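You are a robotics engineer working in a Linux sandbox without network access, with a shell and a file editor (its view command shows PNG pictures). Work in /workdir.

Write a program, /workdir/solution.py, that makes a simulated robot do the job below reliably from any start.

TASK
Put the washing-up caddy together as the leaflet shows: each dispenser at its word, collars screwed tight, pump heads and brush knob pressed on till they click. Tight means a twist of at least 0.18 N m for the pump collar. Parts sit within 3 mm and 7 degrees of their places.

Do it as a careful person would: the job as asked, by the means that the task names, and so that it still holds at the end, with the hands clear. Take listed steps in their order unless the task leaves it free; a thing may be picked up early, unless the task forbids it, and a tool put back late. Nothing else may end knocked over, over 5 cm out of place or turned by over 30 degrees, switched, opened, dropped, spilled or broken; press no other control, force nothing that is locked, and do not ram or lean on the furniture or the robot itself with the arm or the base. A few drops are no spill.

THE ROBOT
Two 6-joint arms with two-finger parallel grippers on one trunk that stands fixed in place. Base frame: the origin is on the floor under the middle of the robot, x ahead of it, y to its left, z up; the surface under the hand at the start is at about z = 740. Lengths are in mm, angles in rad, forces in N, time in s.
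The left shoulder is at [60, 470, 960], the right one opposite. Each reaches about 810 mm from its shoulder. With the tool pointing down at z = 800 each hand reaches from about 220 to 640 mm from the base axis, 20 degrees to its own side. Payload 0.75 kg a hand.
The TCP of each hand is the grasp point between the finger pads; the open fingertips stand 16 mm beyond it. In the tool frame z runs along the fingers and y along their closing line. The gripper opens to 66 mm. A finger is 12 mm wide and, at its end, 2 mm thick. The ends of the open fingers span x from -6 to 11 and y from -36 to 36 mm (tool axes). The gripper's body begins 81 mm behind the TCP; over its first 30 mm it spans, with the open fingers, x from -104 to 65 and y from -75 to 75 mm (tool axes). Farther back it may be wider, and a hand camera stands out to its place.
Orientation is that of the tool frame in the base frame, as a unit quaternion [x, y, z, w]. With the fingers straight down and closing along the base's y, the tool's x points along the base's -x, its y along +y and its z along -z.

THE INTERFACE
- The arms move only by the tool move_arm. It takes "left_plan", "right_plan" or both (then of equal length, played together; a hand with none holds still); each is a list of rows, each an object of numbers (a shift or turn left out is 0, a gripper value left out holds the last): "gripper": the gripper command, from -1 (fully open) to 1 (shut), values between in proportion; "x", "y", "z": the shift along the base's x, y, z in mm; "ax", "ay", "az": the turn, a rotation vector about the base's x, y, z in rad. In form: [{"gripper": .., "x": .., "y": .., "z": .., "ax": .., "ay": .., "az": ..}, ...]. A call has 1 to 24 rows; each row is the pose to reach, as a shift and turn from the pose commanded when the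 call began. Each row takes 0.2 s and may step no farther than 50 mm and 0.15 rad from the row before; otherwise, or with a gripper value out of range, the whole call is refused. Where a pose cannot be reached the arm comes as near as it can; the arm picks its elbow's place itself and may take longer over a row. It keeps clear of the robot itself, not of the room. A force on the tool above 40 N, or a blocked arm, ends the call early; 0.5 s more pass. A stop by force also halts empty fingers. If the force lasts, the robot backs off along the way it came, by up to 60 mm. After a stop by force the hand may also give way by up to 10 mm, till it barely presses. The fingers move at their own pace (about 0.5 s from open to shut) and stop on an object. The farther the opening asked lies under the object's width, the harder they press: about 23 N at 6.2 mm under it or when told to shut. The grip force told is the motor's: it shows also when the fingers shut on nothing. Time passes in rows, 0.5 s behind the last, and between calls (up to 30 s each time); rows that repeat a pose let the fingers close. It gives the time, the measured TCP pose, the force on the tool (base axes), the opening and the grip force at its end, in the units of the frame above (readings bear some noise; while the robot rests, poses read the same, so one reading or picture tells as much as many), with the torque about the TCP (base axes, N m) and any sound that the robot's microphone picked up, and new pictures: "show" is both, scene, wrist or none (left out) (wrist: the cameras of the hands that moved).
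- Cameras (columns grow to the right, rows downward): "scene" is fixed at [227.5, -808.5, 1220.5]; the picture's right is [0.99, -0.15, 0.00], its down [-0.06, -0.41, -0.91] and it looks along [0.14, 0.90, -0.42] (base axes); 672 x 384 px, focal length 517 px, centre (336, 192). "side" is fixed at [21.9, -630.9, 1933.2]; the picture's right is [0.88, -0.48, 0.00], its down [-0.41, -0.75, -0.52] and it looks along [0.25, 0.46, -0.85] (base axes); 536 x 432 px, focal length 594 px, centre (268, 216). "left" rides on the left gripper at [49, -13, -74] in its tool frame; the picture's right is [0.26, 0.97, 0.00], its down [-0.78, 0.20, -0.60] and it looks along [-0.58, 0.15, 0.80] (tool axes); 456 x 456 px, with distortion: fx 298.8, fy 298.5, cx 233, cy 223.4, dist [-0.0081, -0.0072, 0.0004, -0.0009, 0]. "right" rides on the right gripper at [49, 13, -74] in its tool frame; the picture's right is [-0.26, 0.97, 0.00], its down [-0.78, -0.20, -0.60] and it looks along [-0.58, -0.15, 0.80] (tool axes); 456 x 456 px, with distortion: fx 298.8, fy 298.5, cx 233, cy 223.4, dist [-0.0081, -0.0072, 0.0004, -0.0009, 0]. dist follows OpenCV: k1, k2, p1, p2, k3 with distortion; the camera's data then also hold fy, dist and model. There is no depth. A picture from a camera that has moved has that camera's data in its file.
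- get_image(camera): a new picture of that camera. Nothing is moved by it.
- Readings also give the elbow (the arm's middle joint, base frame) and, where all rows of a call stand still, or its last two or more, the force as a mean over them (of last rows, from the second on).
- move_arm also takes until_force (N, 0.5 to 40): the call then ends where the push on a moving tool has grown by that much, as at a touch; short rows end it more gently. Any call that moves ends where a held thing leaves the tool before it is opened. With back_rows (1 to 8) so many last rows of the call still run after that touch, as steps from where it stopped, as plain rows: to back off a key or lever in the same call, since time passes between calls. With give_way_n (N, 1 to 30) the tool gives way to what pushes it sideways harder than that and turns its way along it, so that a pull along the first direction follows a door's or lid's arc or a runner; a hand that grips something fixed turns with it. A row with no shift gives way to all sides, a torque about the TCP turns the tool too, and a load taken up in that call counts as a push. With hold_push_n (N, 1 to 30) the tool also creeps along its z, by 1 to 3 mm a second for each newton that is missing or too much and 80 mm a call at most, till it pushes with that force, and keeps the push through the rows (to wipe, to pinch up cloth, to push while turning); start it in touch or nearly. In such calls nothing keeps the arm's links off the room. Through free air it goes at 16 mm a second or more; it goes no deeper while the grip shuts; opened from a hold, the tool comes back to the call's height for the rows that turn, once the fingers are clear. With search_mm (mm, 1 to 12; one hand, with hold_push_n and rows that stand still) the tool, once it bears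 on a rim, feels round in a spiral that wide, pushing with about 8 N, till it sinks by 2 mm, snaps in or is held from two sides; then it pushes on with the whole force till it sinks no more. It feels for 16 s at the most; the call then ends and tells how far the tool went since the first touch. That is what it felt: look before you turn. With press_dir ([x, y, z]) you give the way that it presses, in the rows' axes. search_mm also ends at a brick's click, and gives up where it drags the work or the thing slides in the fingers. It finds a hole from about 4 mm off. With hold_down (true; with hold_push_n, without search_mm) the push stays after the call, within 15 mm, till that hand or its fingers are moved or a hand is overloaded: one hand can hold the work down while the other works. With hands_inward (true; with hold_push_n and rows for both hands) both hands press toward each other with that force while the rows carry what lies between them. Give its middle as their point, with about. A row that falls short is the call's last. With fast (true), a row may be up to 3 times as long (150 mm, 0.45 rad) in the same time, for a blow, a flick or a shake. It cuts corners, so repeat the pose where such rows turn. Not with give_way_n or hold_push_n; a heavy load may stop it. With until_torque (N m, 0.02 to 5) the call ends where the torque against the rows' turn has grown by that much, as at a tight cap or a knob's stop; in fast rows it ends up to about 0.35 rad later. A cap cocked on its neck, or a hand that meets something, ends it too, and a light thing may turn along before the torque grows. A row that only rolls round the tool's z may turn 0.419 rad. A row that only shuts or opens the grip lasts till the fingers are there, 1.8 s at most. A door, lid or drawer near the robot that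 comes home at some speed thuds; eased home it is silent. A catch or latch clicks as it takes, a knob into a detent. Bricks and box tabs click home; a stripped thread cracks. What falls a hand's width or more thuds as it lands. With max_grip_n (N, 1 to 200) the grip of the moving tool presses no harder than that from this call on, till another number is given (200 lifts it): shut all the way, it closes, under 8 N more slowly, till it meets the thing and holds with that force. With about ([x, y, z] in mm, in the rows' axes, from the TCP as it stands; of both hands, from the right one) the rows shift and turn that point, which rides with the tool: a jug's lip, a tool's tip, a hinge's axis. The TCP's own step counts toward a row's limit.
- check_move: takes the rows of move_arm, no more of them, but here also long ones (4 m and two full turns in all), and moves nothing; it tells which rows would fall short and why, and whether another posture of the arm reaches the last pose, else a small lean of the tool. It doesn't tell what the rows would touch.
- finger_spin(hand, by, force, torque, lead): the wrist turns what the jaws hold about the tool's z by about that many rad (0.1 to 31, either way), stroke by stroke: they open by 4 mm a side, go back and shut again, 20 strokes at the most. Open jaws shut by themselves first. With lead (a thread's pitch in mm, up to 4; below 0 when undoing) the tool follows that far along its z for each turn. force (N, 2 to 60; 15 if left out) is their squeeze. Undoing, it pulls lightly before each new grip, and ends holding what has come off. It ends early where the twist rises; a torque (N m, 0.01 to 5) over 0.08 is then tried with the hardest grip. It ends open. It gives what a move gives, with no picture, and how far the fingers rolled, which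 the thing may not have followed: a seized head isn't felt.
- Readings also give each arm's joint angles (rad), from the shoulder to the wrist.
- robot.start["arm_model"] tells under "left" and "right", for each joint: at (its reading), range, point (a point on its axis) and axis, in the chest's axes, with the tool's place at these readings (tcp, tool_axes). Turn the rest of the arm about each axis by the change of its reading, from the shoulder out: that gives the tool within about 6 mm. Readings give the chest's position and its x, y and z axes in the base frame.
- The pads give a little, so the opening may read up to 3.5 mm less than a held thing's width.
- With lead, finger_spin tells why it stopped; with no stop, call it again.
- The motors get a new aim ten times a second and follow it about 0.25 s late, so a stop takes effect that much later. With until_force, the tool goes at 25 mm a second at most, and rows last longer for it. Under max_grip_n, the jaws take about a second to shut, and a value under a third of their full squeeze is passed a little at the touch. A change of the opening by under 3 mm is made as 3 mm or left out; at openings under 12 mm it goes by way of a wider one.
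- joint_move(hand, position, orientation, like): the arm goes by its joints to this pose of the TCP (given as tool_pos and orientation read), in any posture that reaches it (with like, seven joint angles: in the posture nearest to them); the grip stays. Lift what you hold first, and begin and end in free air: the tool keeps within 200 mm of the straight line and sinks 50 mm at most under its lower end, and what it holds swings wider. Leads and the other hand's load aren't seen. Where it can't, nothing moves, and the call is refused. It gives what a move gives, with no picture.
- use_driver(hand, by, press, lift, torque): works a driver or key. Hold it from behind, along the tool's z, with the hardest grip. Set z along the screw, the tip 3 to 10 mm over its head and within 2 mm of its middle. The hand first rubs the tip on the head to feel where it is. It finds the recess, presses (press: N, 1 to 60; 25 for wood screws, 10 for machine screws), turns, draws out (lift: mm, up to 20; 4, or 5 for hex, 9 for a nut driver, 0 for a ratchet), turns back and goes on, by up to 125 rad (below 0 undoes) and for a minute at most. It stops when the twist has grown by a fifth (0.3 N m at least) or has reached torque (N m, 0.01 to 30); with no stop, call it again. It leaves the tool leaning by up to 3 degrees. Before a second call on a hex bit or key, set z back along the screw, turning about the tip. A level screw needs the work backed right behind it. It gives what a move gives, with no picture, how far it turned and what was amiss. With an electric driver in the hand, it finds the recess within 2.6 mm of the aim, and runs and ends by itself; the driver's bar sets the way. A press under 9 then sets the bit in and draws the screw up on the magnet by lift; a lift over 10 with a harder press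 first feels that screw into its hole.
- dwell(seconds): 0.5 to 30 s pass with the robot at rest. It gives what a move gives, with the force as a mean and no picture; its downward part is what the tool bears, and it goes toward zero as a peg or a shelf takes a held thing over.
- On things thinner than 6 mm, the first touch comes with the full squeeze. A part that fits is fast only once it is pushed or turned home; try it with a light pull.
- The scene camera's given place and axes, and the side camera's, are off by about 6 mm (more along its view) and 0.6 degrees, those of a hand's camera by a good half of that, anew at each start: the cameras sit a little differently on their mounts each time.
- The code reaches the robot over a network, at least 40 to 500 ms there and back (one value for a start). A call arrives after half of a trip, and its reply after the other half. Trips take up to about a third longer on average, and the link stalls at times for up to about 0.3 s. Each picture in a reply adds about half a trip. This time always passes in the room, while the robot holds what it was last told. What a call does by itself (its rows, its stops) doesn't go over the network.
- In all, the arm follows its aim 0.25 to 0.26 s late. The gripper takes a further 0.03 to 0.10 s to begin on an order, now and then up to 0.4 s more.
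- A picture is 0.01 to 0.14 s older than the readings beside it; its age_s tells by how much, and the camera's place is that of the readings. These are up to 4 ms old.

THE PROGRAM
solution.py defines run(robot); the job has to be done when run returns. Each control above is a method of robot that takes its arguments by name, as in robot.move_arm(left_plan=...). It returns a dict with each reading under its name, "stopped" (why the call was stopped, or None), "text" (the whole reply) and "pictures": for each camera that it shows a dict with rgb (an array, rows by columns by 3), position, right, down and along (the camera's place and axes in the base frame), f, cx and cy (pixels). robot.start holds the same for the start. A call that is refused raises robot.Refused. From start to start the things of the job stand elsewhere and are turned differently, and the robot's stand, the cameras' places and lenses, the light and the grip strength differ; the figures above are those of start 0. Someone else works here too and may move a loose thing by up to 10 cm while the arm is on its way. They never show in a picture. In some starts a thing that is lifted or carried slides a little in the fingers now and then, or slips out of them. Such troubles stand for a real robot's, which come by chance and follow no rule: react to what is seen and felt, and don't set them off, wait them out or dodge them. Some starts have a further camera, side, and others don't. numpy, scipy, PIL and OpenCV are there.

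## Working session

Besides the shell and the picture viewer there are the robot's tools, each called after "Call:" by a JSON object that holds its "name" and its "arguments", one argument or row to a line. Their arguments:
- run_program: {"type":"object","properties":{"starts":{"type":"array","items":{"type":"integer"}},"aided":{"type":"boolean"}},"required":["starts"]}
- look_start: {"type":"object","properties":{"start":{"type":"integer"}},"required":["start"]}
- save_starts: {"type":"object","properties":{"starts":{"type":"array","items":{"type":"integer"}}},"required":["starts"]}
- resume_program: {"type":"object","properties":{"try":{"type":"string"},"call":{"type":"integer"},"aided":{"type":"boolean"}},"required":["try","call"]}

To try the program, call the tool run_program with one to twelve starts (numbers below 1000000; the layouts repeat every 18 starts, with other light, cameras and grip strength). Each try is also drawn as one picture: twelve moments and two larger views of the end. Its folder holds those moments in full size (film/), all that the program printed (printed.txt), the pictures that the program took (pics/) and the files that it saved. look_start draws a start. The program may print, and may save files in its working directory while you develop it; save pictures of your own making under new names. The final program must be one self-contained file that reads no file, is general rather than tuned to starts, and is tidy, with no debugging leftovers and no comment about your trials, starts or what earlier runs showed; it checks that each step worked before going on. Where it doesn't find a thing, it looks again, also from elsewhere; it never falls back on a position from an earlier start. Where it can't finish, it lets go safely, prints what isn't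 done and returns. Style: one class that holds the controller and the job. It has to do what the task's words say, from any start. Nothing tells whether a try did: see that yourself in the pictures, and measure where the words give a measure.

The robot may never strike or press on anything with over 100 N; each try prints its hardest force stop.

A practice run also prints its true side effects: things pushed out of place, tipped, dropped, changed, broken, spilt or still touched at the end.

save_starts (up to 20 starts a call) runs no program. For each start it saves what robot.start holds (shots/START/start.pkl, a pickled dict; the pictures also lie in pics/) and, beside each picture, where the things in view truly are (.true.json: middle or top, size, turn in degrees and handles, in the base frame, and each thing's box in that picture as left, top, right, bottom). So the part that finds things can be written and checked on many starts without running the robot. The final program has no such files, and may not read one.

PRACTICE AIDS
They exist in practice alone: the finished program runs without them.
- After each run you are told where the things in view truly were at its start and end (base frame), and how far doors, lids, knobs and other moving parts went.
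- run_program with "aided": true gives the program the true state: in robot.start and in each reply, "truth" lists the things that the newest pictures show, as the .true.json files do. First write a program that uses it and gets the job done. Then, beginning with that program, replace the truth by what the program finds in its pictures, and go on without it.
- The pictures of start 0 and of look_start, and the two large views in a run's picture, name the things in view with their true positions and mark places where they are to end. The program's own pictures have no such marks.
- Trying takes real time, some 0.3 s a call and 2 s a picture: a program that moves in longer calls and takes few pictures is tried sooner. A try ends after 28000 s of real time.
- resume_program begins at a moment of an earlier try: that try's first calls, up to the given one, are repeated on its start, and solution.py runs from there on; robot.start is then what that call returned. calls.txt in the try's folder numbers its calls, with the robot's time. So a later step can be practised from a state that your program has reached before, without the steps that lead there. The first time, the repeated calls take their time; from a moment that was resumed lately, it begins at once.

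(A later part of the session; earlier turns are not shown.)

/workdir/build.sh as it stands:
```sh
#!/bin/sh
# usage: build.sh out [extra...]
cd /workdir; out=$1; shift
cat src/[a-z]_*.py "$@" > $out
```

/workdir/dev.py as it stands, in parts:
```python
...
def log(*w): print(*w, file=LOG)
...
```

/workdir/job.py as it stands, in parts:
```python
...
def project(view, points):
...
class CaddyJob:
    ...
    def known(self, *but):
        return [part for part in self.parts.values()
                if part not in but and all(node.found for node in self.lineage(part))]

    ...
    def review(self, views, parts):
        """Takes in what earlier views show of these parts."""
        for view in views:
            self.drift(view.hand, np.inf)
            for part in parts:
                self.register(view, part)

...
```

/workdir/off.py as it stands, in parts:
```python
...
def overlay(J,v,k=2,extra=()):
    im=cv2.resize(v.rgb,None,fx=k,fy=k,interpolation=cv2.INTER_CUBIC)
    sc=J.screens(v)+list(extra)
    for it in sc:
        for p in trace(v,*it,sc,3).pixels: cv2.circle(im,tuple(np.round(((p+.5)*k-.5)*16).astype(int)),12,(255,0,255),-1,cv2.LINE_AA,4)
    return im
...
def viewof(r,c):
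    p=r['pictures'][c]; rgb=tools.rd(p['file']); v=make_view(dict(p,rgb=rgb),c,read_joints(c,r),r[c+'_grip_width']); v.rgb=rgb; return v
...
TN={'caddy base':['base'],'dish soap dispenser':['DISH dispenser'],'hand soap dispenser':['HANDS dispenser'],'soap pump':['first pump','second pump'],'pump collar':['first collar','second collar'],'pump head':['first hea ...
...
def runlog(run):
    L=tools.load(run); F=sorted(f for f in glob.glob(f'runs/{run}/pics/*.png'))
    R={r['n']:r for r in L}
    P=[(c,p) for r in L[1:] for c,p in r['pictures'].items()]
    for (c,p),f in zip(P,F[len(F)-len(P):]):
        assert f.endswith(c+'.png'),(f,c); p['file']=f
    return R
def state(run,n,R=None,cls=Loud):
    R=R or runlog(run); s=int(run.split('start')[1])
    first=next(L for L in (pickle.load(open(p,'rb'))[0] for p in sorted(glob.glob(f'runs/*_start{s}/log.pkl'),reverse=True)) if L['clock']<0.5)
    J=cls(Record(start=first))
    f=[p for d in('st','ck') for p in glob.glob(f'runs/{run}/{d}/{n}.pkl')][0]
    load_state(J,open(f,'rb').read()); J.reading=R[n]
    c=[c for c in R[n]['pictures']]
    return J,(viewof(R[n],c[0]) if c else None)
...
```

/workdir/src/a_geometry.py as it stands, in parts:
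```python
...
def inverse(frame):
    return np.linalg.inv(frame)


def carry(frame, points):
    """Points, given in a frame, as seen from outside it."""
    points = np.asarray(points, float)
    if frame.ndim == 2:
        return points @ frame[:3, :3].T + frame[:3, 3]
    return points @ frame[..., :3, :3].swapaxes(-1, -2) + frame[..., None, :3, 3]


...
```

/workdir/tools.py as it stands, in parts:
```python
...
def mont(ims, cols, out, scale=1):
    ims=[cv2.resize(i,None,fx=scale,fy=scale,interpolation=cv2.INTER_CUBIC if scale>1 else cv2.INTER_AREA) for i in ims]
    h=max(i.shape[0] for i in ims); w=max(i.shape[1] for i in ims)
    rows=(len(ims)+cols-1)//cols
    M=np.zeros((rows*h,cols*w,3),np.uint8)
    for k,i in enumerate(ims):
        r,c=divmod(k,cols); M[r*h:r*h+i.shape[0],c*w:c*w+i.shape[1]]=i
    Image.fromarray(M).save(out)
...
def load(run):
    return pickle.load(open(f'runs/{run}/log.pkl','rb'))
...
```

```bash
cd /workdir; for s in 1 4 9; do echo "#### $s"; grep -E "^(DROP|FOUND|MISHAP|GAVE|plan|==|Trace)|trials.*\), \(|meeting|width|!!.*stop" runs/031_start$s/log.txt | grep -v "^== " | cut -c1-190 | awk '/DROP/{p=1} p' | head -90; done
```

```text
#### 1
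DROP HANDS dispenser [398.01 219.58 892.24] lean 9.919774684266827
MISHAP the HANDS dispenser has slipped out
  trials HANDS dispenser [(0.49, 116, 89), (0.49, 112, 89), (0.49, 112, 89), (0.49, 112, 90), (0.52, 111, 89)]
FOUND HANDS dispenser [403.21 322.44 766.16] lean 90 parent None {('hand soap dispenser', 400.0, 336.0, 765.0, 90)}
plan HANDS dispenser left 3.6 tilt 120 slant [0. 0. 0.] spot None relay True
  width 49.2 50 29.1
  meeting 1.8 (array([ 352.45,   93.21, 1000.13]), array([-0.  , -0.72, -0.69]), array([-0.  ,  0.72, -0.69])) [ 0.35  0.61 -0.71]
  width 0.0 24 22.9
MISHAP the HANDS dispenser is not between the fingers
  meeting 1.8 (array([ 352.52,   93.27, 1000.18]), array([-0.  , -0.72, -0.69]), array([-0.  ,  0.72, -0.69])) [ 0.35  0.61 -0.71]
  width 0.0 24 23.0
MISHAP the HANDS dispenser is not between the fingers
  meeting 1.8 (array([ 352.76,   93.5 , 1000.6 ]), array([-0.  , -0.72, -0.69]), array([-0.  ,  0.72, -0.69])) [ 0.35  0.61 -0.71]
  width 0.0 24 23.2
MISHAP the HANDS dispenser is not between the fingers
  meeting 1.8 (array([ 352.79,   93.53, 1000.66]), array([-0.  , -0.72, -0.69]), array([-0.  ,  0.72, -0.69])) [ 0.35  0.61 -0.71]
  width 0.0 24 22.1
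MISHAP the HANDS dispenser is not between the fingers
  meeting 1.8 (array([ 352.7 ,   93.47, 1000.62]), array([-0.  , -0.72, -0.69]), array([-0.  ,  0.72, -0.69])) [ 0.35  0.61 -0.71]
  width 0.0 24 22.1
MISHAP the HANDS dispenser is not between the fingers
GAVE UP the HANDS dispenser is not between the fingers
plan first pump right 4.3 tilt 60 slant [ 0.  0. -0.] spot None relay True
  width 14.4 16 29.5
  meeting 1.3 (array([409.95,  -9.92, 989.09]), array([-0.  ,  0.71, -0.7 ]), array([-0.  , -0.71, -0.7 ])) [ 0.5   0.   -0.87]
  width 10.4 12 28.7
plan first collar left 0.8 tilt 0 slant [-0.  0.  0.] spot None relay False
  width 30.8 32 29.0
DROP first collar [358.54 204.25 921.44] lean 44.804011987622566
MISHAP the first collar has slipped out
  trials first collar [(0.36, 16, 44), (0.35, 14, 44), (0.35, 13, 44), (0.3, 11, 115), (0.31, 9, 57)]
FOUND first collar [423.64 140.34 778.64] lean 45 parent None set()
plan first collar left 2.3 tilt 25 slant [0. 0. 0.] spot None relay False
MISHAP the first collar is not where it was
  trials first collar [(0.29, 9, 56), (0.27, 8, 90), (0.28, 7, 90), (0.27, 6, 63), (0.26, 5, 93)]
  trials first collar [(0.42, 28, 76), (0.39, 28, 95), (0.44, 24, 69), (0.43, 22, 69), (0.41, 21, 86)]
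FOUND first collar [537.79 217.89 761.47] lean 75 parent None set()
plan first collar left 47.4 tilt -75 slant [-0. -0.  0.] spot None relay False
MISHAP the first collar is not where it was
  trials first collar [(0.36, 29, 79), (0.36, 28, 102), (0.35, 25, 103), (0.34, 25, 77), (0.31, 23, 14)]
FOUND first collar [518.13 291.41 757.21] lean 80 parent None set()
plan first collar left 5.5 tilt 60 slant [-0.  0. -0.] spot None relay False
MISHAP out of reach
plan first collar left 11.6 tilt -90 slant [-0.  0. -0.] spot None relay True
  width 2.8 32 28.9
MISHAP the first collar is not between the fingers
MISHAP there is no way to take the first collar
GAVE UP there is no way to take the first collar
plan first head left 0.6 tilt 5 slant [-0. -0. -0.] spot None relay False
  width 20.0 21 29.1
plan grid left 1.4 tilt -5 slant [0. 0. 0.] spot None relay False
MISHAP the grid is not where it was
  trials grid [(0.49, 327, 0), (0.4, 217, 0), (0.39, 204, 0), (0.39, 201, 0), (0.39, 200, 0)]
FOUND grid [549.33 278.5  767.95] lean 0 parent None {('drain grid', 548.0, 274.0, 768.0, 0)}
plan grid left 1.2 tilt -5 slant [0. 0. 0.] spot None relay False
  width 26.8 27.6 28.5
plan pumice left 4.6 tilt -30 slant [-0.  0.  0.] spot None relay False
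  width 24.0 25 28.7
plan soap right 4.4 tilt -30 slant [-0.  0.  0.] spot None relay False
  width 24.4 25 29.4
DROP soap [502.69 -32.59 834.07] lean 39.05841283672752
MISHAP the soap has slipped out
  trials soap [(0.68, 151, 90), (0.68, 151, 90), (0.67, 150, 90), (0.67, 150, 90), (0.67, 149, 90)]
FOUND soap [483.07 -71.17 751.82] lean 90 parent None {('laundry soap bar', 480.0, -75.0, 752.0, 90)}
plan soap right 5.0 tilt 105 slant [ 0.  0. -0.] spot None relay True
  width 53.2 54 29.1
  meeting 2.7 (array([384.03, -44.03, 986.23]), array([ 0.  ,  0.71, -0.71]), array([ 0.  , -0.71, -0.71])) [-0. -0. -1.]
  width 24.4 25 28.7
plan soap left 4.1 tilt 0 slant [0. 0. 0.] spot None relay False
  width 24.4 25 28.4
plan dish left 1.9 tilt 15 slant [0. 0. 0.] spot None relay False
  width 54.4 56 29.0
plan brush right 1.6 tilt 10 slant [-0.  0. -0.] spot None relay False
  width 42.4 44 29.0
plan knob left 1.9 tilt 30 slant [-0. -0.  0.] spot None relay False
  width 30.4 32 29.1
DROP knob [478.61  39.73 887.36] lean 51.91656825498671
MISHAP the knob has slipped out
  trials knob [(0.12, -29, 116), (0.11, -30, 113), (0.11, -31, 113), (0.11, -32, 114), (0.06, -39, 0)]
  trials knob [(0.07, -37, 0), (0.08, -39, 76), (0.07, -39, 84), (0.07, -39, 90), (0.06, -42, 87)]
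  trials knob [(0.06, -46, 76), (0.05, -47, 76), (0.04, -47, 0), (0.05, -48, 76), (0.05, -48, 76)]
  trials knob [(0.0, -48, 55), (0.0, -49, 51), (0.0, -49, 90), (0.0, -50, 69), (0.0, -50, 76)]
  trials knob [(0.05, -23, 90), (0.05, -27, 66), (0.05, -27, 87), (0.03, -28, 67), (0.05, -28, 67)]
  trials knob [(0.06, -34, 90), (0.03, -35, 90), (0.02, -35, 74), (0.06, -36, 76), (0.02, -36, 90)]
  trials knob [(0.01, -62, 104), (0.0, -66, 76), (0.01, -67, 76), (0.0, -67, 87), (0.01, -68, 76)]
  trials knob [(0.05, -25, 82), (0.04, -26, 84), (0.06, -26, 164), (0.03, -28, 90), (0.03, -29, 67)]
  trials knob [(0.1, -21, 79), (0.1, -22, 76), (0.1, -23, 70), (0.1, -23, 75), (0.1, -23, 68)]
  trials knob [(0.06, -12, 76), (0.07, -13, 90), (0.05, -14, 76), (0.06, -14, 90), (0.06, -14, 90)]
  trials knob [(0.02, -29, 180), (0.02, -31, 46), (0.03, -31, 76), (0.05, -32, 106), (0.02, -35, 57)]
  trials knob [(0.04, -6, 90), (0.04, -13, 98), (0.04, -15, 98), (0.02, -21, 76), (0.05, -21, 76)]
#### 4
DROP first pump [ 518.52   81.46 1022.62] lean 4.735313365273878
MISHAP the first pump has slipped out
  trials first pump [(0.41, 65, 0), (0.24, 0, 85), (0.23, -5, 87), (0.22, -7, 96), (0.21, -9, 85)]
FOUND first pump [523.55  79.34 827.99] lean 0 parent DISH dispenser {('soap pump', 525.0, 80.0, 828.0, 0), ('dish soap dispenser', 525.0, 80.0, 804.0, 0)}
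plan second pump right 1.8 tilt 40 slant [ 0. -0.  0.] spot None relay False
  width 10.8 12 33.0
plan first collar left 1.3 tilt 20 slant [-0.  0.  0.] spot None relay False
  width 30.8 32 32.6
plan second collar left 2.0 tilt 25 slant [0. 0. 0.] spot None relay False
  width 31.0 32 33.4
DROP second collar [393.35  33.75 827.83] lean 10.12450939959618
MISHAP the second collar has slipped out
  trials second collar [(0.51, 49, 0), (0.51, 49, 2), (0.51, 48, 2), (0.5, 48, 1), (0.49, 47, 0)]
FOUND second collar [390.34 -89.1  748.5 ] lean 0 parent None {('pump collar', 393.0, -89.0, 748.0, 0)}
plan second collar left 2.1 tilt 30 slant [-0. -0.  0.] spot None relay False
  width 31.0 32 33.0
plan first head right 2.9 tilt 0 slant [0. 0. 0.] spot [320. -70.] relay False
  width 20.0 21 32.6
plan first head left 1.1 tilt 20 slant [-0. -0. -0.] spot None relay False
  width 19.8 21 33.3
plan second head right 3.7 tilt -5 slant [0. 0. 0.] spot [ 300. -100.] relay False
  width 20.0 21 33.3
plan second head left 1.9 tilt 25 slant [-0. -0.  0.] spot None relay False
  width 20.0 21 33.3
plan grid left 3.6 tilt -5 slant [0. 0. 0.] spot [310.  70.] relay False
  width 8.8 10 33.2
plan grid right 2.3 tilt 10 slant [-0.  0.  0.] spot None relay False
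  width 26.8 27.6 33.0
DROP grid [358.3   41.64 835.41] lean 20.372742942686443
MISHAP the grid has slipped out
  trials grid [(0.64, 486, 0), (0.65, 486, 0), (0.63, 477, 0), (0.63, 471, 0), (0.63, 468, 0)]
FOUND grid [373.66  34.66 767.95] lean 0 parent None {('drain grid', 376.0, 34.0, 768.0, 0)}
plan grid right 2.8 tilt 10 slant [-0.  0.  0.] spot None relay False
  width 26.8 27.6 32.9
plan pumice left 5.1 tilt 5 slant [0. 0. 0.] spot [300.  40.] relay False
  width 24.0 25 33.0
plan pumice right 3.7 tilt -30 slant [-0.  0.  0.] spot None relay False
  width 24.0 25 32.5
plan soap right 4.6 tilt 20 slant [ -5.1    0.   -14.02] spot None relay False
  width 24.5 25 32.9
plan soap right 7.8 tilt -10 slant [0. 0. 0.] spot None relay False
  width 24.2 25 32.9
MISHAP the soap has slid too far in the fingers
plan soap right 2.8 tilt 5 slant [0. 0. 0.] spot None relay False
  width 24.2 25 33.2
plan dish right 1.4 tilt 0 slant [-0.  0. -0.] spot None relay False
  width 54.0 56 33.0
DROP dish [ 470.85 -164.81  897.53] lean 50.686851063576746
MISHAP the dish has slipped out
  trials dish [(0.59, 142, 26), (0.58, 142, 26), (0.58, 139, 26), (0.57, 138, 26), (0.57, 138, 26)]
FOUND dish [ 496.31 -183.68  763.29] lean 26 parent None {('brush dish', 498.0, -183.0, 763.0, 27)}
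plan dish right 1.9 tilt 5 slant [-0. -0. -0.] spot None relay False
  width 54.8 56 33.5
#### 9
DROP first pump [ 514.91  119.59 1014.8 ] lean 4.9526343393159955
MISHAP the first pump has slipped out
  trials first pump [(0.2, -14, 86), (0.19, -20, 81), (0.18, -20, 83), (0.19, -22, 86), (0.1, -22, 84)]
  trials first pump [(0.14, -11, 0), (0.2, -17, 85), (0.2, -17, 84), (0.19, -18, 75), (0.18, -26, 88)]
  trials first pump [(0.21, -10, 96), (0.13, -11, 0), (0.2, -13, 82), (0.21, -13, 90), (0.2, -16, 85)]
  trials first pump [(0.25, 5, 87), (0.25, 4, 88), (0.24, 1, 85), (0.24, 1, 91), (0.22, -1, 85)]
  trials first pump [(0.24, 2, 85), (0.24, 1, 81), (0.23, 0, 95), (0.23, 0, 96), (0.23, 0, 79)]
  trials first pump [(0.2, -6, 84), (0.19, -10, 85), (0.17, -12, 85), (0.16, -15, 75), (0.17, -16, 85)]
  trials first pump [(0.47, 88, 85), (0.47, 87, 85), (0.47, 87, 84), (0.47, 85, 85), (0.4, 61, 85)]
FOUND first pump [448.1  371.61 749.52] lean 85 parent None {('soap pump', 453.0, 369.0, 749.0, 85)}
plan first pump left 2.7 tilt 55 slant [0. 0. 0.] spot None relay False
  width 10.5 12 23.7
plan second pump right 2.3 tilt 45 slant [ 0. -0.  0.] spot None relay False
  width 10.9 12 23.8
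plan first collar left 1.1 tilt 10 slant [ 0. -0.  0.] spot None relay False
  width 30.9 32 24.0
plan second collar left 1.3 tilt 15 slant [-0.  0. -0.] spot None relay False
  width 30.9 32 24.0
DROP second collar [399.37  68.45 898.13] lean 10.283246259178002
MISHAP the second collar has slipped out
  trials second collar [(0.44, 29, 177), (0.39, 28, 8), (0.4, 28, 0), (0.38, 26, 6), (0.37, 25, 9)]
FOUND second collar [385.88 -33.78 748.44] lean 177 parent None {('pump collar', 388.0, -35.0, 748.0, 180)}
plan second collar right 4.5 tilt -180 slant [ 0.  0. -0.] spot None relay True
  !! 310 move_arm stopped in row 1 (right hand): the force on the tool passed its limit at 42 N (the readings are from after the stop); the commanded pose is now the measured one []
MISHAP stopped in row 1 (right hand): the force on the tool passed its limit at 42 N (the readings are from after the stop); the commanded pose is now the measured one
MISHAP there is no way to take the second collar
MISHAP there is no way to take the second collar
MISHAP there is no way to take the second collar
MISHAP there is no way to take the second collar
GAVE UP there is no way to take the second collar
plan first head left 0.8 tilt 10 slant [ 0. -0.  0.] spot None relay False
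MISHAP the first head is not where it was
  trials first head [(0.38, 22, 177), (0.38, 21, 177), (0.41, 21, 13), (0.39, 18, 21), (0.35, 17, 176)]
FOUND first head [388.46  71.04 748.72] lean 176 parent None set()
plan first head right 9.9 tilt -150 slant [0. 0. 0.] spot None relay True
  width 19.7 21 24.2
  meeting 4.9 (array([ 414.24,  -19.88, 1017.16]), array([ 0.  ,  0.94, -0.35]), array([ 0.  , -0.94, -0.35])) [-0.13  0.22 -0.97]
  width 25.7 21 24.4
MISHAP the first head is not between the fingers
  meeting 4.1 (array([ 406.54,  -18.28, 1013.87]), array([-0.18,  0.93, -0.31]), array([-0.18, -0.93, -0.31])) [-0.13  0.22 -0.97]
  width 9.9 21 3.1
MISHAP the first head is not between the fingers
  meeting 6.4 (array([ 397.59,  -17.67, 1006.58]), array([-0.  ,  0.92, -0.39]), array([-0.  , -0.92, -0.39])) [ 0.26  0.   -0.97]
  width 35.7 44.4 23.9
MISHAP the first head is not between the fingers
  meeting 2.0 (array([ 407.02,  -18.6 , 1014.61]), array([-0.16,  0.95, -0.27]), array([-0.16, -0.95, -0.27])) [-0.13  0.22 -0.97]
  width 20.2 21 24.2
  !! 401 move_arm stopped in row 7 (right hand): the arm was blocked (hand on the other arm); the commanded pose is now the measured one []
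MISHAP stopped in row 7 (right hand): the arm was blocked (hand on the other arm); the commanded pose is now the measured one
  trials first head [(0.41, 34, 84), (0.41, 34, 84), (0.41, 33, 84), (0.4, 33, 84), (0.35, 21, 84)]
FOUND first head [ 329.21 -104.44  747.25] lean 84 parent None set()
plan first head right 19.7 tilt 90 slant [-0.  0. -0.] spot None relay True
  width 43.4 44.4 24.1
  meeting 0.9 (array([ 404.28,  -13.07, 1005.25]), array([-0.  ,  0.74, -0.67]), array([-0.  , -0.74, -0.67])) [ 0.13  0.22 -0.97]
  width 0.0 21 18.7
MISHAP the first head is not between the fingers
GAVE UP the first head is not between the fingers
plan second head right 2.8 tilt 0 slant [0. 0. 0.] spot [280. -70.] relay False
  width 20.1 21 23.7
plan second head left 1.2 tilt 20 slant [-0. -0. -0.] spot None relay False
  width 20.1 21 23.9
plan grid left 4.6 tilt -5 slant [0. 0. 0.] spot [440. 320.] relay False
  width 27.0 27.6 24.0
plan grid left 3.3 tilt 50 slant [0. 0. 0.] spot None relay False
  width 9.0 10 24.5
DROP grid [507.66 208.53 871.55] lean 69.97035530713276
MISHAP the grid has slipped out
  trials grid [(0.53, 302, 92), (0.52, 295, 92), (0.52, 292, 92), (0.52, 291, 92), (0.51, 287, 92)]
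FOUND grid [463.88 157.94 777.53] lean 92 parent None set()
plan grid left 9.0 tilt -102 slant [-0. -0. -0.] spot None relay True
  width 4.9 6 24.3
  meeting 2.8 (array([358.36,  22.63, 973.04]), array([-0.31, -0.78, -0.54]), array([-0.31,  0.78, -0.54])) [-0.87  0.   -0.5 ]
  width 27.0 27.6 24.1
plan pumice left 5.1 tilt -30 slant [  7.46   0.   -12.92] spot None relay False
  width 24.1 25 23.0
plan soap right 3.9 tilt 30 slant [-0. -0.  0.] spot None relay False
  width 24.3 25 23.8
plan soap right 5.2 tilt 20 slant [ 0.  0. -0.] spot None relay False
  width 24.5 25 23.0
  !! 664 move_arm stopped in row 6 (right hand): the held thing left the tool; the commanded pose is now the measured one []
MISHAP stopped in row 6 (right hand): the held thing left the tool; the commanded pose is now the measured one
  trials soap [(0.33, 20, 1), (0.16, -18, 0), (0.13, -24, 0), (0.14, -25, 0), (0.17, -29, 90)]
  trials soap [(0.39, 18, 1), (0.17, -6, 3), (0.15, -9, 4), (0.12, -14, 2), (0.13, -14, 0)]
FOUND soap [492.38 -36.85 782.77] lean 2 parent base set()
plan dish right 1.6 tilt 5 slant [-0. -0. -0.] spot None relay False
  width 55.1 56 24.2
DROP dish [ 395.08 -122.15  866.39] lean 33.921516013191514
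MISHAP the dish has slipped out
  trials dish [(0.56, 124, 0), (0.55, 121, 0), (0.54, 116, 0), (0.57, 108, 178), (0.57, 108, 179)]
FOUND dish [401.89 -90.68 752.  ] lean 0 parent None set()
```

```bash
cd /workdir && export OMP_NUM_THREADS=1 OPENBLAS_NUM_THREADS=1 && python - <<'E'
import tools,time
for s in (1,4,9):
    L=tools.load(f'031_start{s}'); print(s,time.strftime('%H:%M',time.gmtime(L[0]['wall'])),(L[-1]['wall']-L[0]['wall'])/60,L[-1]['cpu']/60,len(L))
E
for s in 1 4 9; do grep -n "^== search" runs/031_start$s/log.txt | cut -c1-80; done; grep -A60 "== search HANDS" runs/031_start1/log.txt | cut -c1-150 | head -48
```

```text
1 19:43 111.07750309705735 73.50154283383334 854
4 19:43 29.997267778714498 5.3300674522 625
9 19:43 46.826816348234814 15.344795055983333 814
72:== search HANDS dispenser call 78 t=169.2 cpu=50
203:== search first collar call 227 t=496.0 cpu=171
215:== search first collar call 241 t=542.7 cpu=191
242:== search first collar call 294 t=702.0 cpu=252
301:== search grid call 352 t=842.1 cpu=282
391:== search soap call 438 t=1026.2 cpu=476
563:== search knob call 597 t=1337.3 cpu=527
600:== search knob call 646 t=1489.7 cpu=1162
637:== search knob call 697 t=1648.9 cpu=1904
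674:== search knob call 749 t=1809.6 cpu=2773
711:== search knob call 800 t=1970.6 cpu=3686
106:== search first pump call 104 t=240.4 cpu=52
208:== search second collar call 192 t=440.9 cpu=113
400:== search grid call 362 t=818.0 cpu=161
637:== search dish call 586 t=1291.8 cpu=288
133:== search first pump call 137 t=274.6 cpu=68
288:== search second collar call 289 t=606.0 cpu=415
313:== search first head call 322 t=690.1 cpu=438
372:== search first head call 403 t=897.5 cpu=496
482:== search grid call 531 t=1177.7 cpu=563
625:== search soap call 666 t=1442.1 cpu=746
663:== search dish call 729 t=1618.5 cpu=882
== search HANDS dispenser call 78 t=169.2 cpu=50
 snap 80 left
 snap 82 left
 snap 84 left
 snap 86 left
 snap 89 left
  trials HANDS dispenser [(0.49, 116, 89), (0.49, 112, 89), (0.49, 112, 89), (0.49, 112, 90), (0.52, 111, 89)]
FOUND HANDS dispenser [403.21 322.44 766.16] lean 90 parent None {('hand soap dispenser', 400.0, 336.0, 765.0, 90)}
plan HANDS dispenser left 3.6 tilt 120 slant [0. 0. 0.] spot None relay True
 snap 91 left
  see HANDS dispenser [0.88] [77] [ 0.36  0.77  0.77 -0.07  0.2   0.5 ]
 snap 93 left
  see HANDS dispenser [0.88] [94] [-0.46  0.54  0.08 -0.06  0.07 -0.03]
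  grasp miss [-1.17  2.   -2.45 -0.15 -0.28 -0.13]
  width 49.2 50 29.1
 snap 98 left
  see HANDS dispenser [0.82] [139] [ 0.21 -0.89 -2.19 -0.7  -0.68 -0.19]
  meeting 1.8 (array([ 352.45,   93.21, 1000.13]), array([-0.  , -0.72, -0.69]), array([-0.  ,  0.72, -0.69])) [ 0.35  0.61 -0.71]
 snap 101 left
  see HANDS dispenser [0.87] [140] [-0.25  0.06 -0.27  0.03  0.13 -0.07]
 snap 104 right
  see HANDS dispenser [0.47 0.45 0.4 ] [76] [ 0.65 -0.88  2.54  0.26 -0.25  0.19]
 snap 106 right
  see HANDS dispenser [0.46 0.48 0.45] [128] [ 0.09 -0.43 -0.39 -0.13 -0.03 -0.21]
  grasp miss [ 1.19  0.4  -2.13 -0.12 -0.1   0.03]
  width 0.0 24 22.9
MISHAP the HANDS dispenser is not between the fingers
  meeting 1.8 (array([ 352.52,   93.27, 1000.18]), array([-0.  , -0.72, -0.69]), array([-0.  ,  0.72, -0.69])) [ 0.35  0.61 -0.71]
 snap 113 left
  see HANDS dispenser [0.84] [140] [-0.18  0.24 -1.19 -0.06  0.21 -0.03]
 snap 116 right
  see HANDS dispenser [0.48 0.49 0.38] [78] [ 0.33 -1.18  1.5  -0.38 -0.28 -0.15]
 snap 118 right
  see HANDS dispenser [0.48 0.47 0.51] [126] [-0.12 -0.25 -0.55 -0.1   0.31 -0.3 ]
  grasp miss [-0.15  0.88 -1.28  0.21 -0.08  0.15]
  width 0.0 24 23.0
MISHAP the HANDS dispenser is not between the fingers
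  meeting 1.8 (array([ 352.76,   93.5 , 1000.6 ]), array([-0.  , -0.72, -0.69]), array([-0.  ,  0.72, -0.69])) [ 0.35  0.61 -0.71]
 snap 126 left
  see HANDS dispenser [0.86] [140] [ 0.57  0.9  -0.72  0.45 -0.26  0.21]
 snap 129 right
  see HANDS dispenser [0.5  0.47 0.39] [77] [-0.01 -1.7   1.16 -0.59  0.22 -0.14]
 snap 131 right
  see HANDS dispenser [0.43 0.45 0.45] [129] [ 0.19 -0.08 -0.41 -0.27 -0.06 -0.41]
  grasp miss [ 0.19  0.58 -0.68 -0.32  0.09  0.46]
  width 0.0 24 23.2
MISHAP the HANDS dispenser is not between the fingers
  meeting 1.8 (array([ 352.79,   93.53, 1000.66]), array([-0.  , -0.72, -0.69]), array([-0.  ,  0.72, -0.69])) [ 0.35  0.61 -0.71]
```

```bash
cd /workdir && cat >> off.py <<'E'
import re
def searches(pattern):
    out=[]
    for f in sorted(glob.glob(f'runs/{pattern}/log.txt')):
        run=f.split('/')[1]; txt=open(f).read()
        for m in re.finditer(r'^== search (.*) call (\d+).*\n((?: snap \d+ \w+\n|  !!.*\n)+)',txt,re.M):
            ns=[int(x) for x in re.findall(r'snap (\d+)',m[3])]
            if len(ns)>=5: out.append((run,m[1],int(m[2]),ns[:5]))
    return out
def case(run,name,n,ns,cls=Loud):
    R=runlog(run); J,_=state(run,ns[-1],R,cls); V=[viewof(R[k],list(R[k]['pictures'])[0]) for k in ns]
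    part=J.parts[name]; place=carry(J.place(part),part.kind.shape.middle); J.review(V,J.known())
    T={(*t['centre'],t['tilt']) for k in ns for t in R[k].get('truth') or [] if name in TN.get(t['name'],[])}
    return J,V,part,place,T
def crops(J,V,point,half=60,k=2,lines=True):
    ims=[]
    for v in V:
        u=project(v,carry(inverse(J.place(J.cameras[v.hand],v)),np.array(point,float))).round().astype(int).clip(half,456-half)
        im=overlay(J,v,k) if lines else cv2.resize(v.rgb,None,fx=k,fy=k,interpolation=cv2.INTER_CUBIC)
        ims.append(im[(u[1]-half)*k:(u[1]+half)*k,(u[0]-half)*k:(u[0]+half)*k])
    return ims
E
export OMP_NUM_THREADS=1 OPENBLAS_NUM_THREADS=1 && python - <<'E'
from off import *
S=searches('031*')
for i,s in enumerate(S): print(i,s)
ims=[]
for i,pt in ((0,(400,336,765)),(1,(423,140,778)),(15,(386,-34,748)),(16,(388,71,748))):
    J,V,part,place,T=case(*S[i]); print(S[i][1],place,T); ims+=crops(J,V,pt,55 if i else 110,4 if i else 2,False)
tools.mont(ims,5,'v/a.png',0.7); print('ok')
E
```

```text
0 ('031_start1', 'HANDS dispenser', 78, [80, 82, 84, 86, 89])
1 ('031_start1', 'first collar', 227, [229, 232, 234, 236, 238])
2 ('031_start1', 'first collar', 241, [244, 247, 249, 251, 253])
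3 ('031_start1', 'first collar', 294, [298, 300, 303, 306, 308])
4 ('031_start1', 'grid', 352, [356, 359, 362, 365, 368])
5 ('031_start1', 'soap', 438, [441, 443, 446, 448, 450])
6 ('031_start1', 'knob', 597, [599, 601, 604, 606, 608])
7 ('031_start1', 'knob', 646, [650, 653, 656, 658, 660])
8 ('031_start1', 'knob', 697, [701, 703, 706, 709, 711])
9 ('031_start1', 'knob', 749, [753, 755, 758, 761, 763])
10 ('031_start1', 'knob', 800, [804, 807, 810, 812, 814])
11 ('031_start4', 'first pump', 104, [107, 109, 112, 114, 116])
12 ('031_start4', 'second collar', 192, [195, 197, 200, 202, 204])
13 ('031_start4', 'grid', 362, [366, 368, 371, 373, 375])
14 ('031_start4', 'dish', 586, [588, 590, 592, 594, 597])
15 ('031_start6', 'DISH dispenser', 53, [55, 58, 61, 63, 66])
16 ('031_start6', 'DISH dispenser', 102, [106, 108, 110, 112, 115])
17 ('031_start6', 'DISH dispenser', 152, [156, 158, 161, 163, 166])
18 ('031_start9', 'first pump', 137, [140, 143, 145, 148, 150])
19 ('031_start9', 'second collar', 289, [291, 293, 296, 298, 301])
20 ('031_start9', 'first head', 322, [326, 328, 331, 333, 336])
21 ('031_start9', 'first head', 403, [406, 409, 412, 415, 417])
22 ('031_start9', 'grid', 531, [533, 535, 538, 540, 543])
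23 ('031_start9', 'soap', 666, [669, 671, 674, 676, 678])
24 ('031_start9', 'dish', 729, [731, 733, 736, 738, 740])
HANDS dispenser [399.34 228.04 946.26] {(400.0, 336.0, 765.0, 90)}
first collar [357.55 209.45 927.72] {(286.0, 386.0, 748.0, 0), (277.0, 317.0, 748.0, 0)}Traceback (most recent call last):
  File "<stdin>", line 6, in <module>
  File "/workdir/off.py", line 110, in case
    R=runlog(run); J,_=state(run,ns[-1],R,cls); V=[viewof(R[k],list(R[k]['pictures'])[0]) for k in ns]
  File "/workdir/off.py", line 82, in runlog
    L=tools.load(run); F=sorted(f for f in glob.glob(f'runs/{run}/pics/*.png'))
  File "/workdir/tools.py", line 30, in load
    return pickle.load(open(f'runs/{run}/log.pkl','rb'))
                       ~~~~^^^^^^^^^^^^^^^^^^^^^^^^^^^^
FileNotFoundError: [Errno 2] No such file or directory: 'runs/031_start6/log.pkl'
```

```bash
cd /workdir && ls runs/031_start6 | head; grep -E "^(DROP|FOUND|MISHAP|GAVE|plan|==|Trace)" runs/031_start6/log.txt | cut -c1-150; tail -3 runs/031_start6/log.txt | cut -c1-200; sed -i "s/        run=f.split('\/')\[1\]; txt=open(f).read()/        run=f.split('\/')[1]; txt=open(f).read()\n        if not os.path.exists(f'runs\/{run}\/log.pkl'): continue/" off.py; export OMP_NUM_THREADS=1 OPENBLAS_NUM_THREADS=1 && python - <<'E'
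from off import *
S=searches('031*')
ims=[]
for i,pt in ((0,(400,336,765)),(1,(423,140,778)),(16,(386,-34,748)),(17,(388,71,748))):
    J,V,part,place,T=case(*S[i]); print(S[i][1],place,T); ims+=crops(J,V,pt,55 if i else 110,4 if i else 2,False)
tools.mont(ims,5,'v/a.png',0.7); print('ok')
E
```

```text
ck
log.txt
pics
printed.txt
solution.py
st
== survey call 37 t=68.2 cpu=43
== room call 37 t=68.2 cpu=49
plan DISH dispenser left 0.3 tilt 15 slant [0. 0. 0.] spot None relay False
DROP DISH dispenser [410.05 224.51 897.49] lean 39.011619348734634
MISHAP the DISH dispenser has slipped out
== search DISH dispenser call 53 t=126.8 cpu=50
MISHAP the DISH dispenser is nowhere to be seen
== search DISH dispenser call 102 t=272.8 cpu=1517
MISHAP the DISH dispenser is nowhere to be seen
== search DISH dispenser call 152 t=424.6 cpu=3185
MISHAP the DISH dispenser is nowhere to be seen
  trials DISH dispenser [(0.04, -36, 81), (0.03, -38, 78), (0.04, -39, 82), (0.07, -40, 90), (0.04, -40, 74)]
  trials DISH dispenser [(0.05, -24, 90), (0.03, -24, 90), (0.05, -25, 90), (0.03, -25, 90), (0.06, -25, 90)]
MISHAP the DISH dispenser is nowhere to be seen
HANDS dispenser [399.34 228.04 946.26] {(400.0, 336.0, 765.0, 90)}
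first collar [357.55 209.45 927.72] {(286.0, 386.0, 748.0, 0), (277.0, 317.0, 748.0, 0)}
second collar [399.52  69.92 905.42] {(516.0, 119.0, 862.0, 0), (388.0, -35.0, 748.0, 180)}
first head [330.97  -9.51 750.02] set()
ok
```

View /workdir/v/a.png

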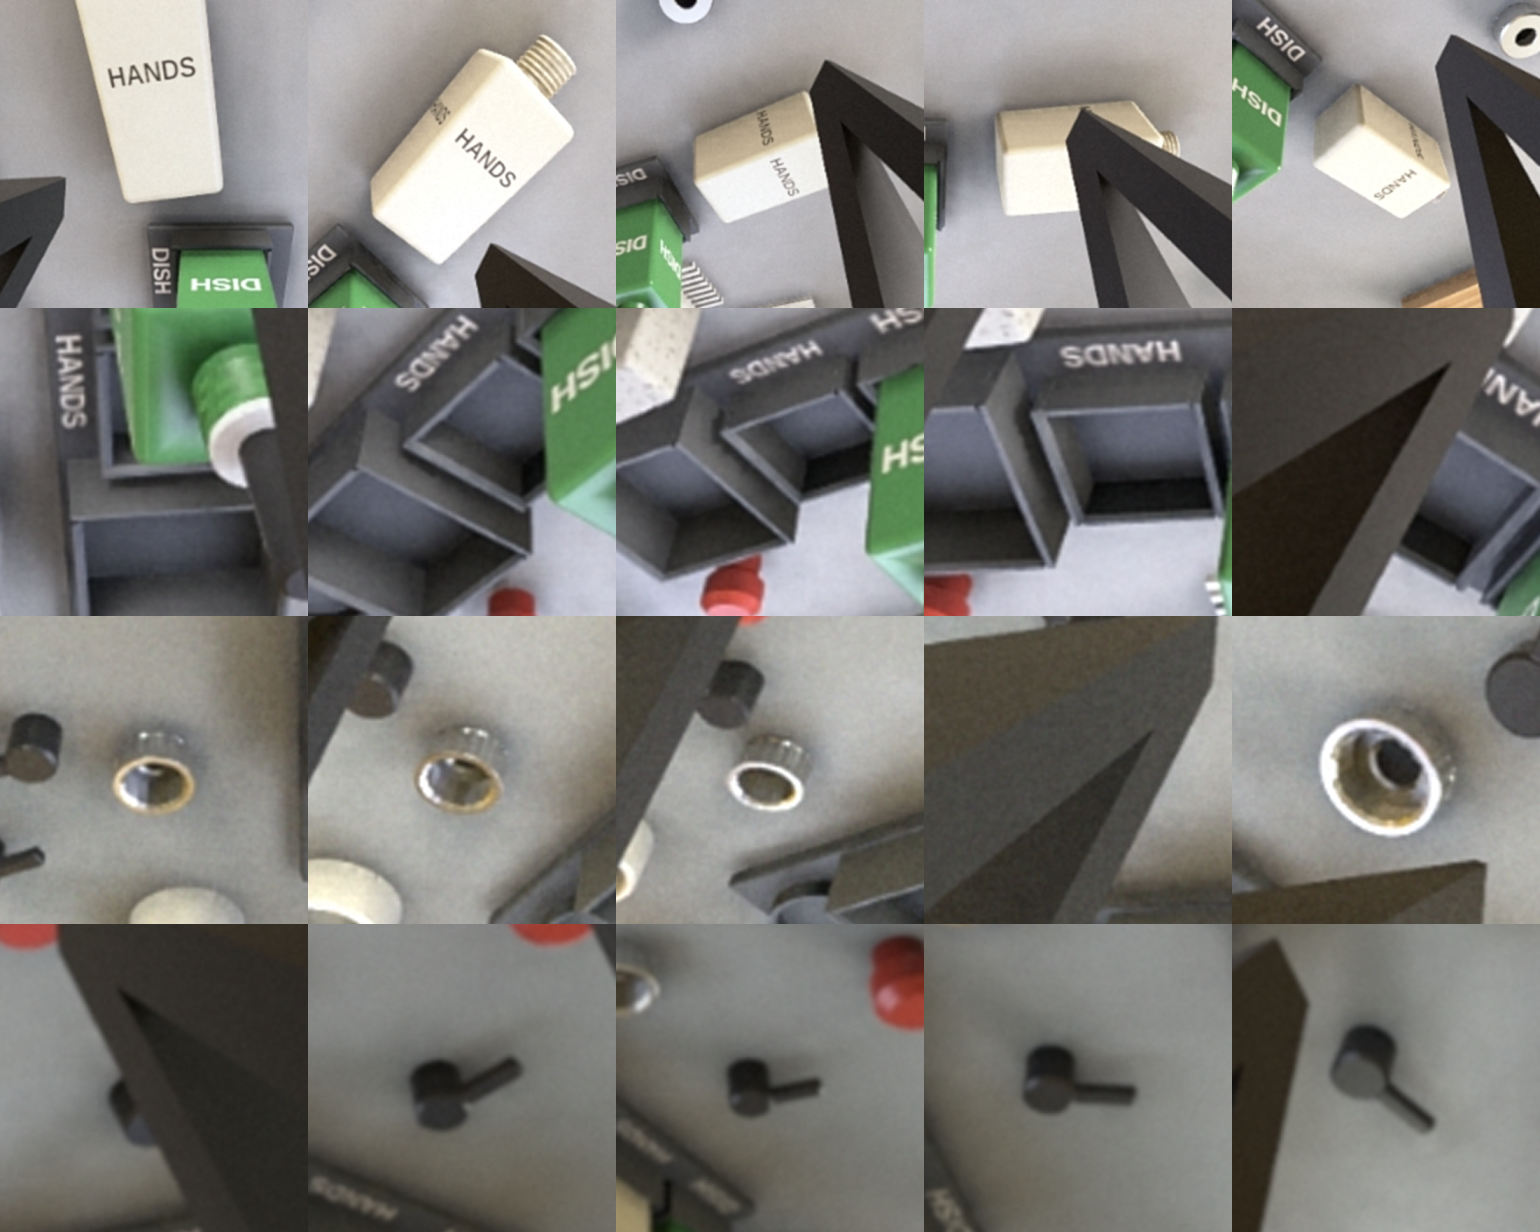

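```bash
cd /workdir && sed -n '/== search second collar/,/GAVE/p' runs/031_start9/log.txt | cut -c1-170 | sed -n 7,20p; ls runs/031_start6/pics | grep png | sed -n 18,45p | tr '\n' ' '; grep -A22 "== search DISH dispenser call 53" runs/031_start6/log.txt | grep trials | head -3 | cut -c1-150; export OMP_NUM_THREADS=1 OPENBLAS_NUM_THREADS=1 && python - <<'E'
from off import *
R=runlog('031_start9')
for n in range(305,313):
    r=R[n]; print(n,r['right_tool_pos'],r['right_force'],r['right_grip_width'],r['right_grip_force'],len(r['call'][1]['right_plan']),r['call'][1]['right_plan'][-1])
F=sorted(glob.glob('runs/031_start6/pics/*.png'))
tools.mont([tools.rd(f) for f in F[21:41]],5,'v/a.png',0.6); print('ok')
E
```

```text
  trials second collar [(0.44, 29, 177), (0.39, 28, 8), (0.4, 28, 0), (0.38, 26, 6), (0.37, 25, 9)]
FOUND second collar [385.88 -33.78 748.44] lean 177 parent None {('pump collar', 388.0, -35.0, 748.0, 180)}
plan second collar right 4.5 tilt -180 slant [ 0.  0. -0.] spot None relay True
 snap 305 right
  see second collar [0.42 0.58 0.65] [65] [ 4.01  0.61 11.85 -1.68  1.91  0.  ]
 snap 307 right
  see second collar [0.44 0.49 0.62] [91] [ 1.66 -1.01  3.37  2.32  2.69 -0.01]
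  grasp miss [ -1.91  -2.4  -18.5    0.39  -0.35  -0.49]
  !! 310 move_arm stopped in row 1 (right hand): the force on the tool passed its limit at 42 N (the readings are from after the stop); the commanded pose is now the meas
MISHAP stopped in row 1 (right hand): the force on the tool passed its limit at 42 N (the readings are from after the stop); the commanded pose is now the measured one
MISHAP there is no way to take the second collar
MISHAP there is no way to take the second collar
MISHAP there is no way to take the second collar
MISHAP there is no way to take the second collar
048_right.png 054_left.png 056_left.png 061_left.png 071_left.png 075_left.png 078_left.png 080_left.png 084_left.png 088_left.png 090_left.png 094_left.png 096_left.png 098_left.png 102_left.png 104_left.png 109_right.png 111_right.png 114_right.png 117_right.png 119_right.png 122_right.png 125_right.png 131_left.png 133_left.png 136_left.png 138_left.png 141_left.png   trials DISH dispenser [(0.08, -47, 85), (0.06, -48, 90), (0.07, -48, 90), (0.07, -49, 85), (0.07, -49, 95)]
  trials DISH dispenser [(0.06, -64, 147), (0.03, -65, 89), (0.05, -66, 162), (0.05, -66, 89), (0.05, -67, 138)]
  trials DISH dispenser [(0.09, -20, 88), (0.05, -24, 89), (0.07, -25, 89), (0.05, -25, 90), (0.08, -26, 90)]
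305 [393.4, -37.6, 819.6] [1.4, 2.6, 2.0] 41.7 0.0 1 {'x': 0.0, 'y': 0.0, 'z': 0.0, 'ax': 0.0, 'ay': 0.0, 'az': 0.0}
306 [396.6, -35.8, 766.2] [1.3, 2.1, 2.7] 41.7 0.0 5 {'x': 0.851487826483492, 'y': 3.4394940685908892, 'z': -53.12265139194244, 'ax': 0.020907311847518626, 'ay': -0.03757543326848857, 'az': 0.011609818472554396}
307 [396.4, -35.9, 766.0] [1.5, 1.9, 3.8] 41.7 0.0 1 {'x': 0.0, 'y': 0.0, 'z': 0.0, 'ax': 0.0, 'ay': 0.0, 'az': 0.0}
308 [395.1, -35.1, 758.5] [8.6, 13.8, -4.3] 41.7 0.1 4 {'x': 3.7366997966082067, 'y': 4.660421227436231, 'z': 9.691161041109126, 'ax': 0.0803012786069677, 'ay': 0.01548065754718597, 'az': 0.011077504572050742}
309 [397.2, -32.9, 754.6] [-14.7, -20.7, 24.6] 43.9 5.2 5 {'x': 0.8903426838309656, 'y': -0.11936792026661536, 'z': -33.359821343459544, 'ax': -0.005828562285846121, 'ay': 0.00666366315744192, 'az': 0.002173003573681228}
310 [394.9, -31.1, 754.3] [1.3, 0.5, -0.9] 30.9 24.1 1 {'x': 0.0, 'y': 0.0, 'z': 0.0, 'ax': 0.0, 'ay': 0.0, 'az': 0.0, 'gripper': 1.0}
311 [395.9, -31.6, 754.4] [5.0, 7.1, -0.6] 43.4 0.0 1 {'x': 0.0, 'y': 0.0, 'z': 0.0, 'ax': 0.0, 'ay': 0.0, 'az': 0.0, 'gripper': -0.30000000000000004}
312 [393.5, -33.4, 789.8] [2.8, 3.5, -5.6] 43.7 0.1 7 {'x': 0.5983925217606725, 'y': 3.152183767991456, 'z': 49.39038089786095, 'ax': 0.013116211723916317, 'ay': -0.013045987466003882, 'az': 0.004995446065944296}
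ok
```

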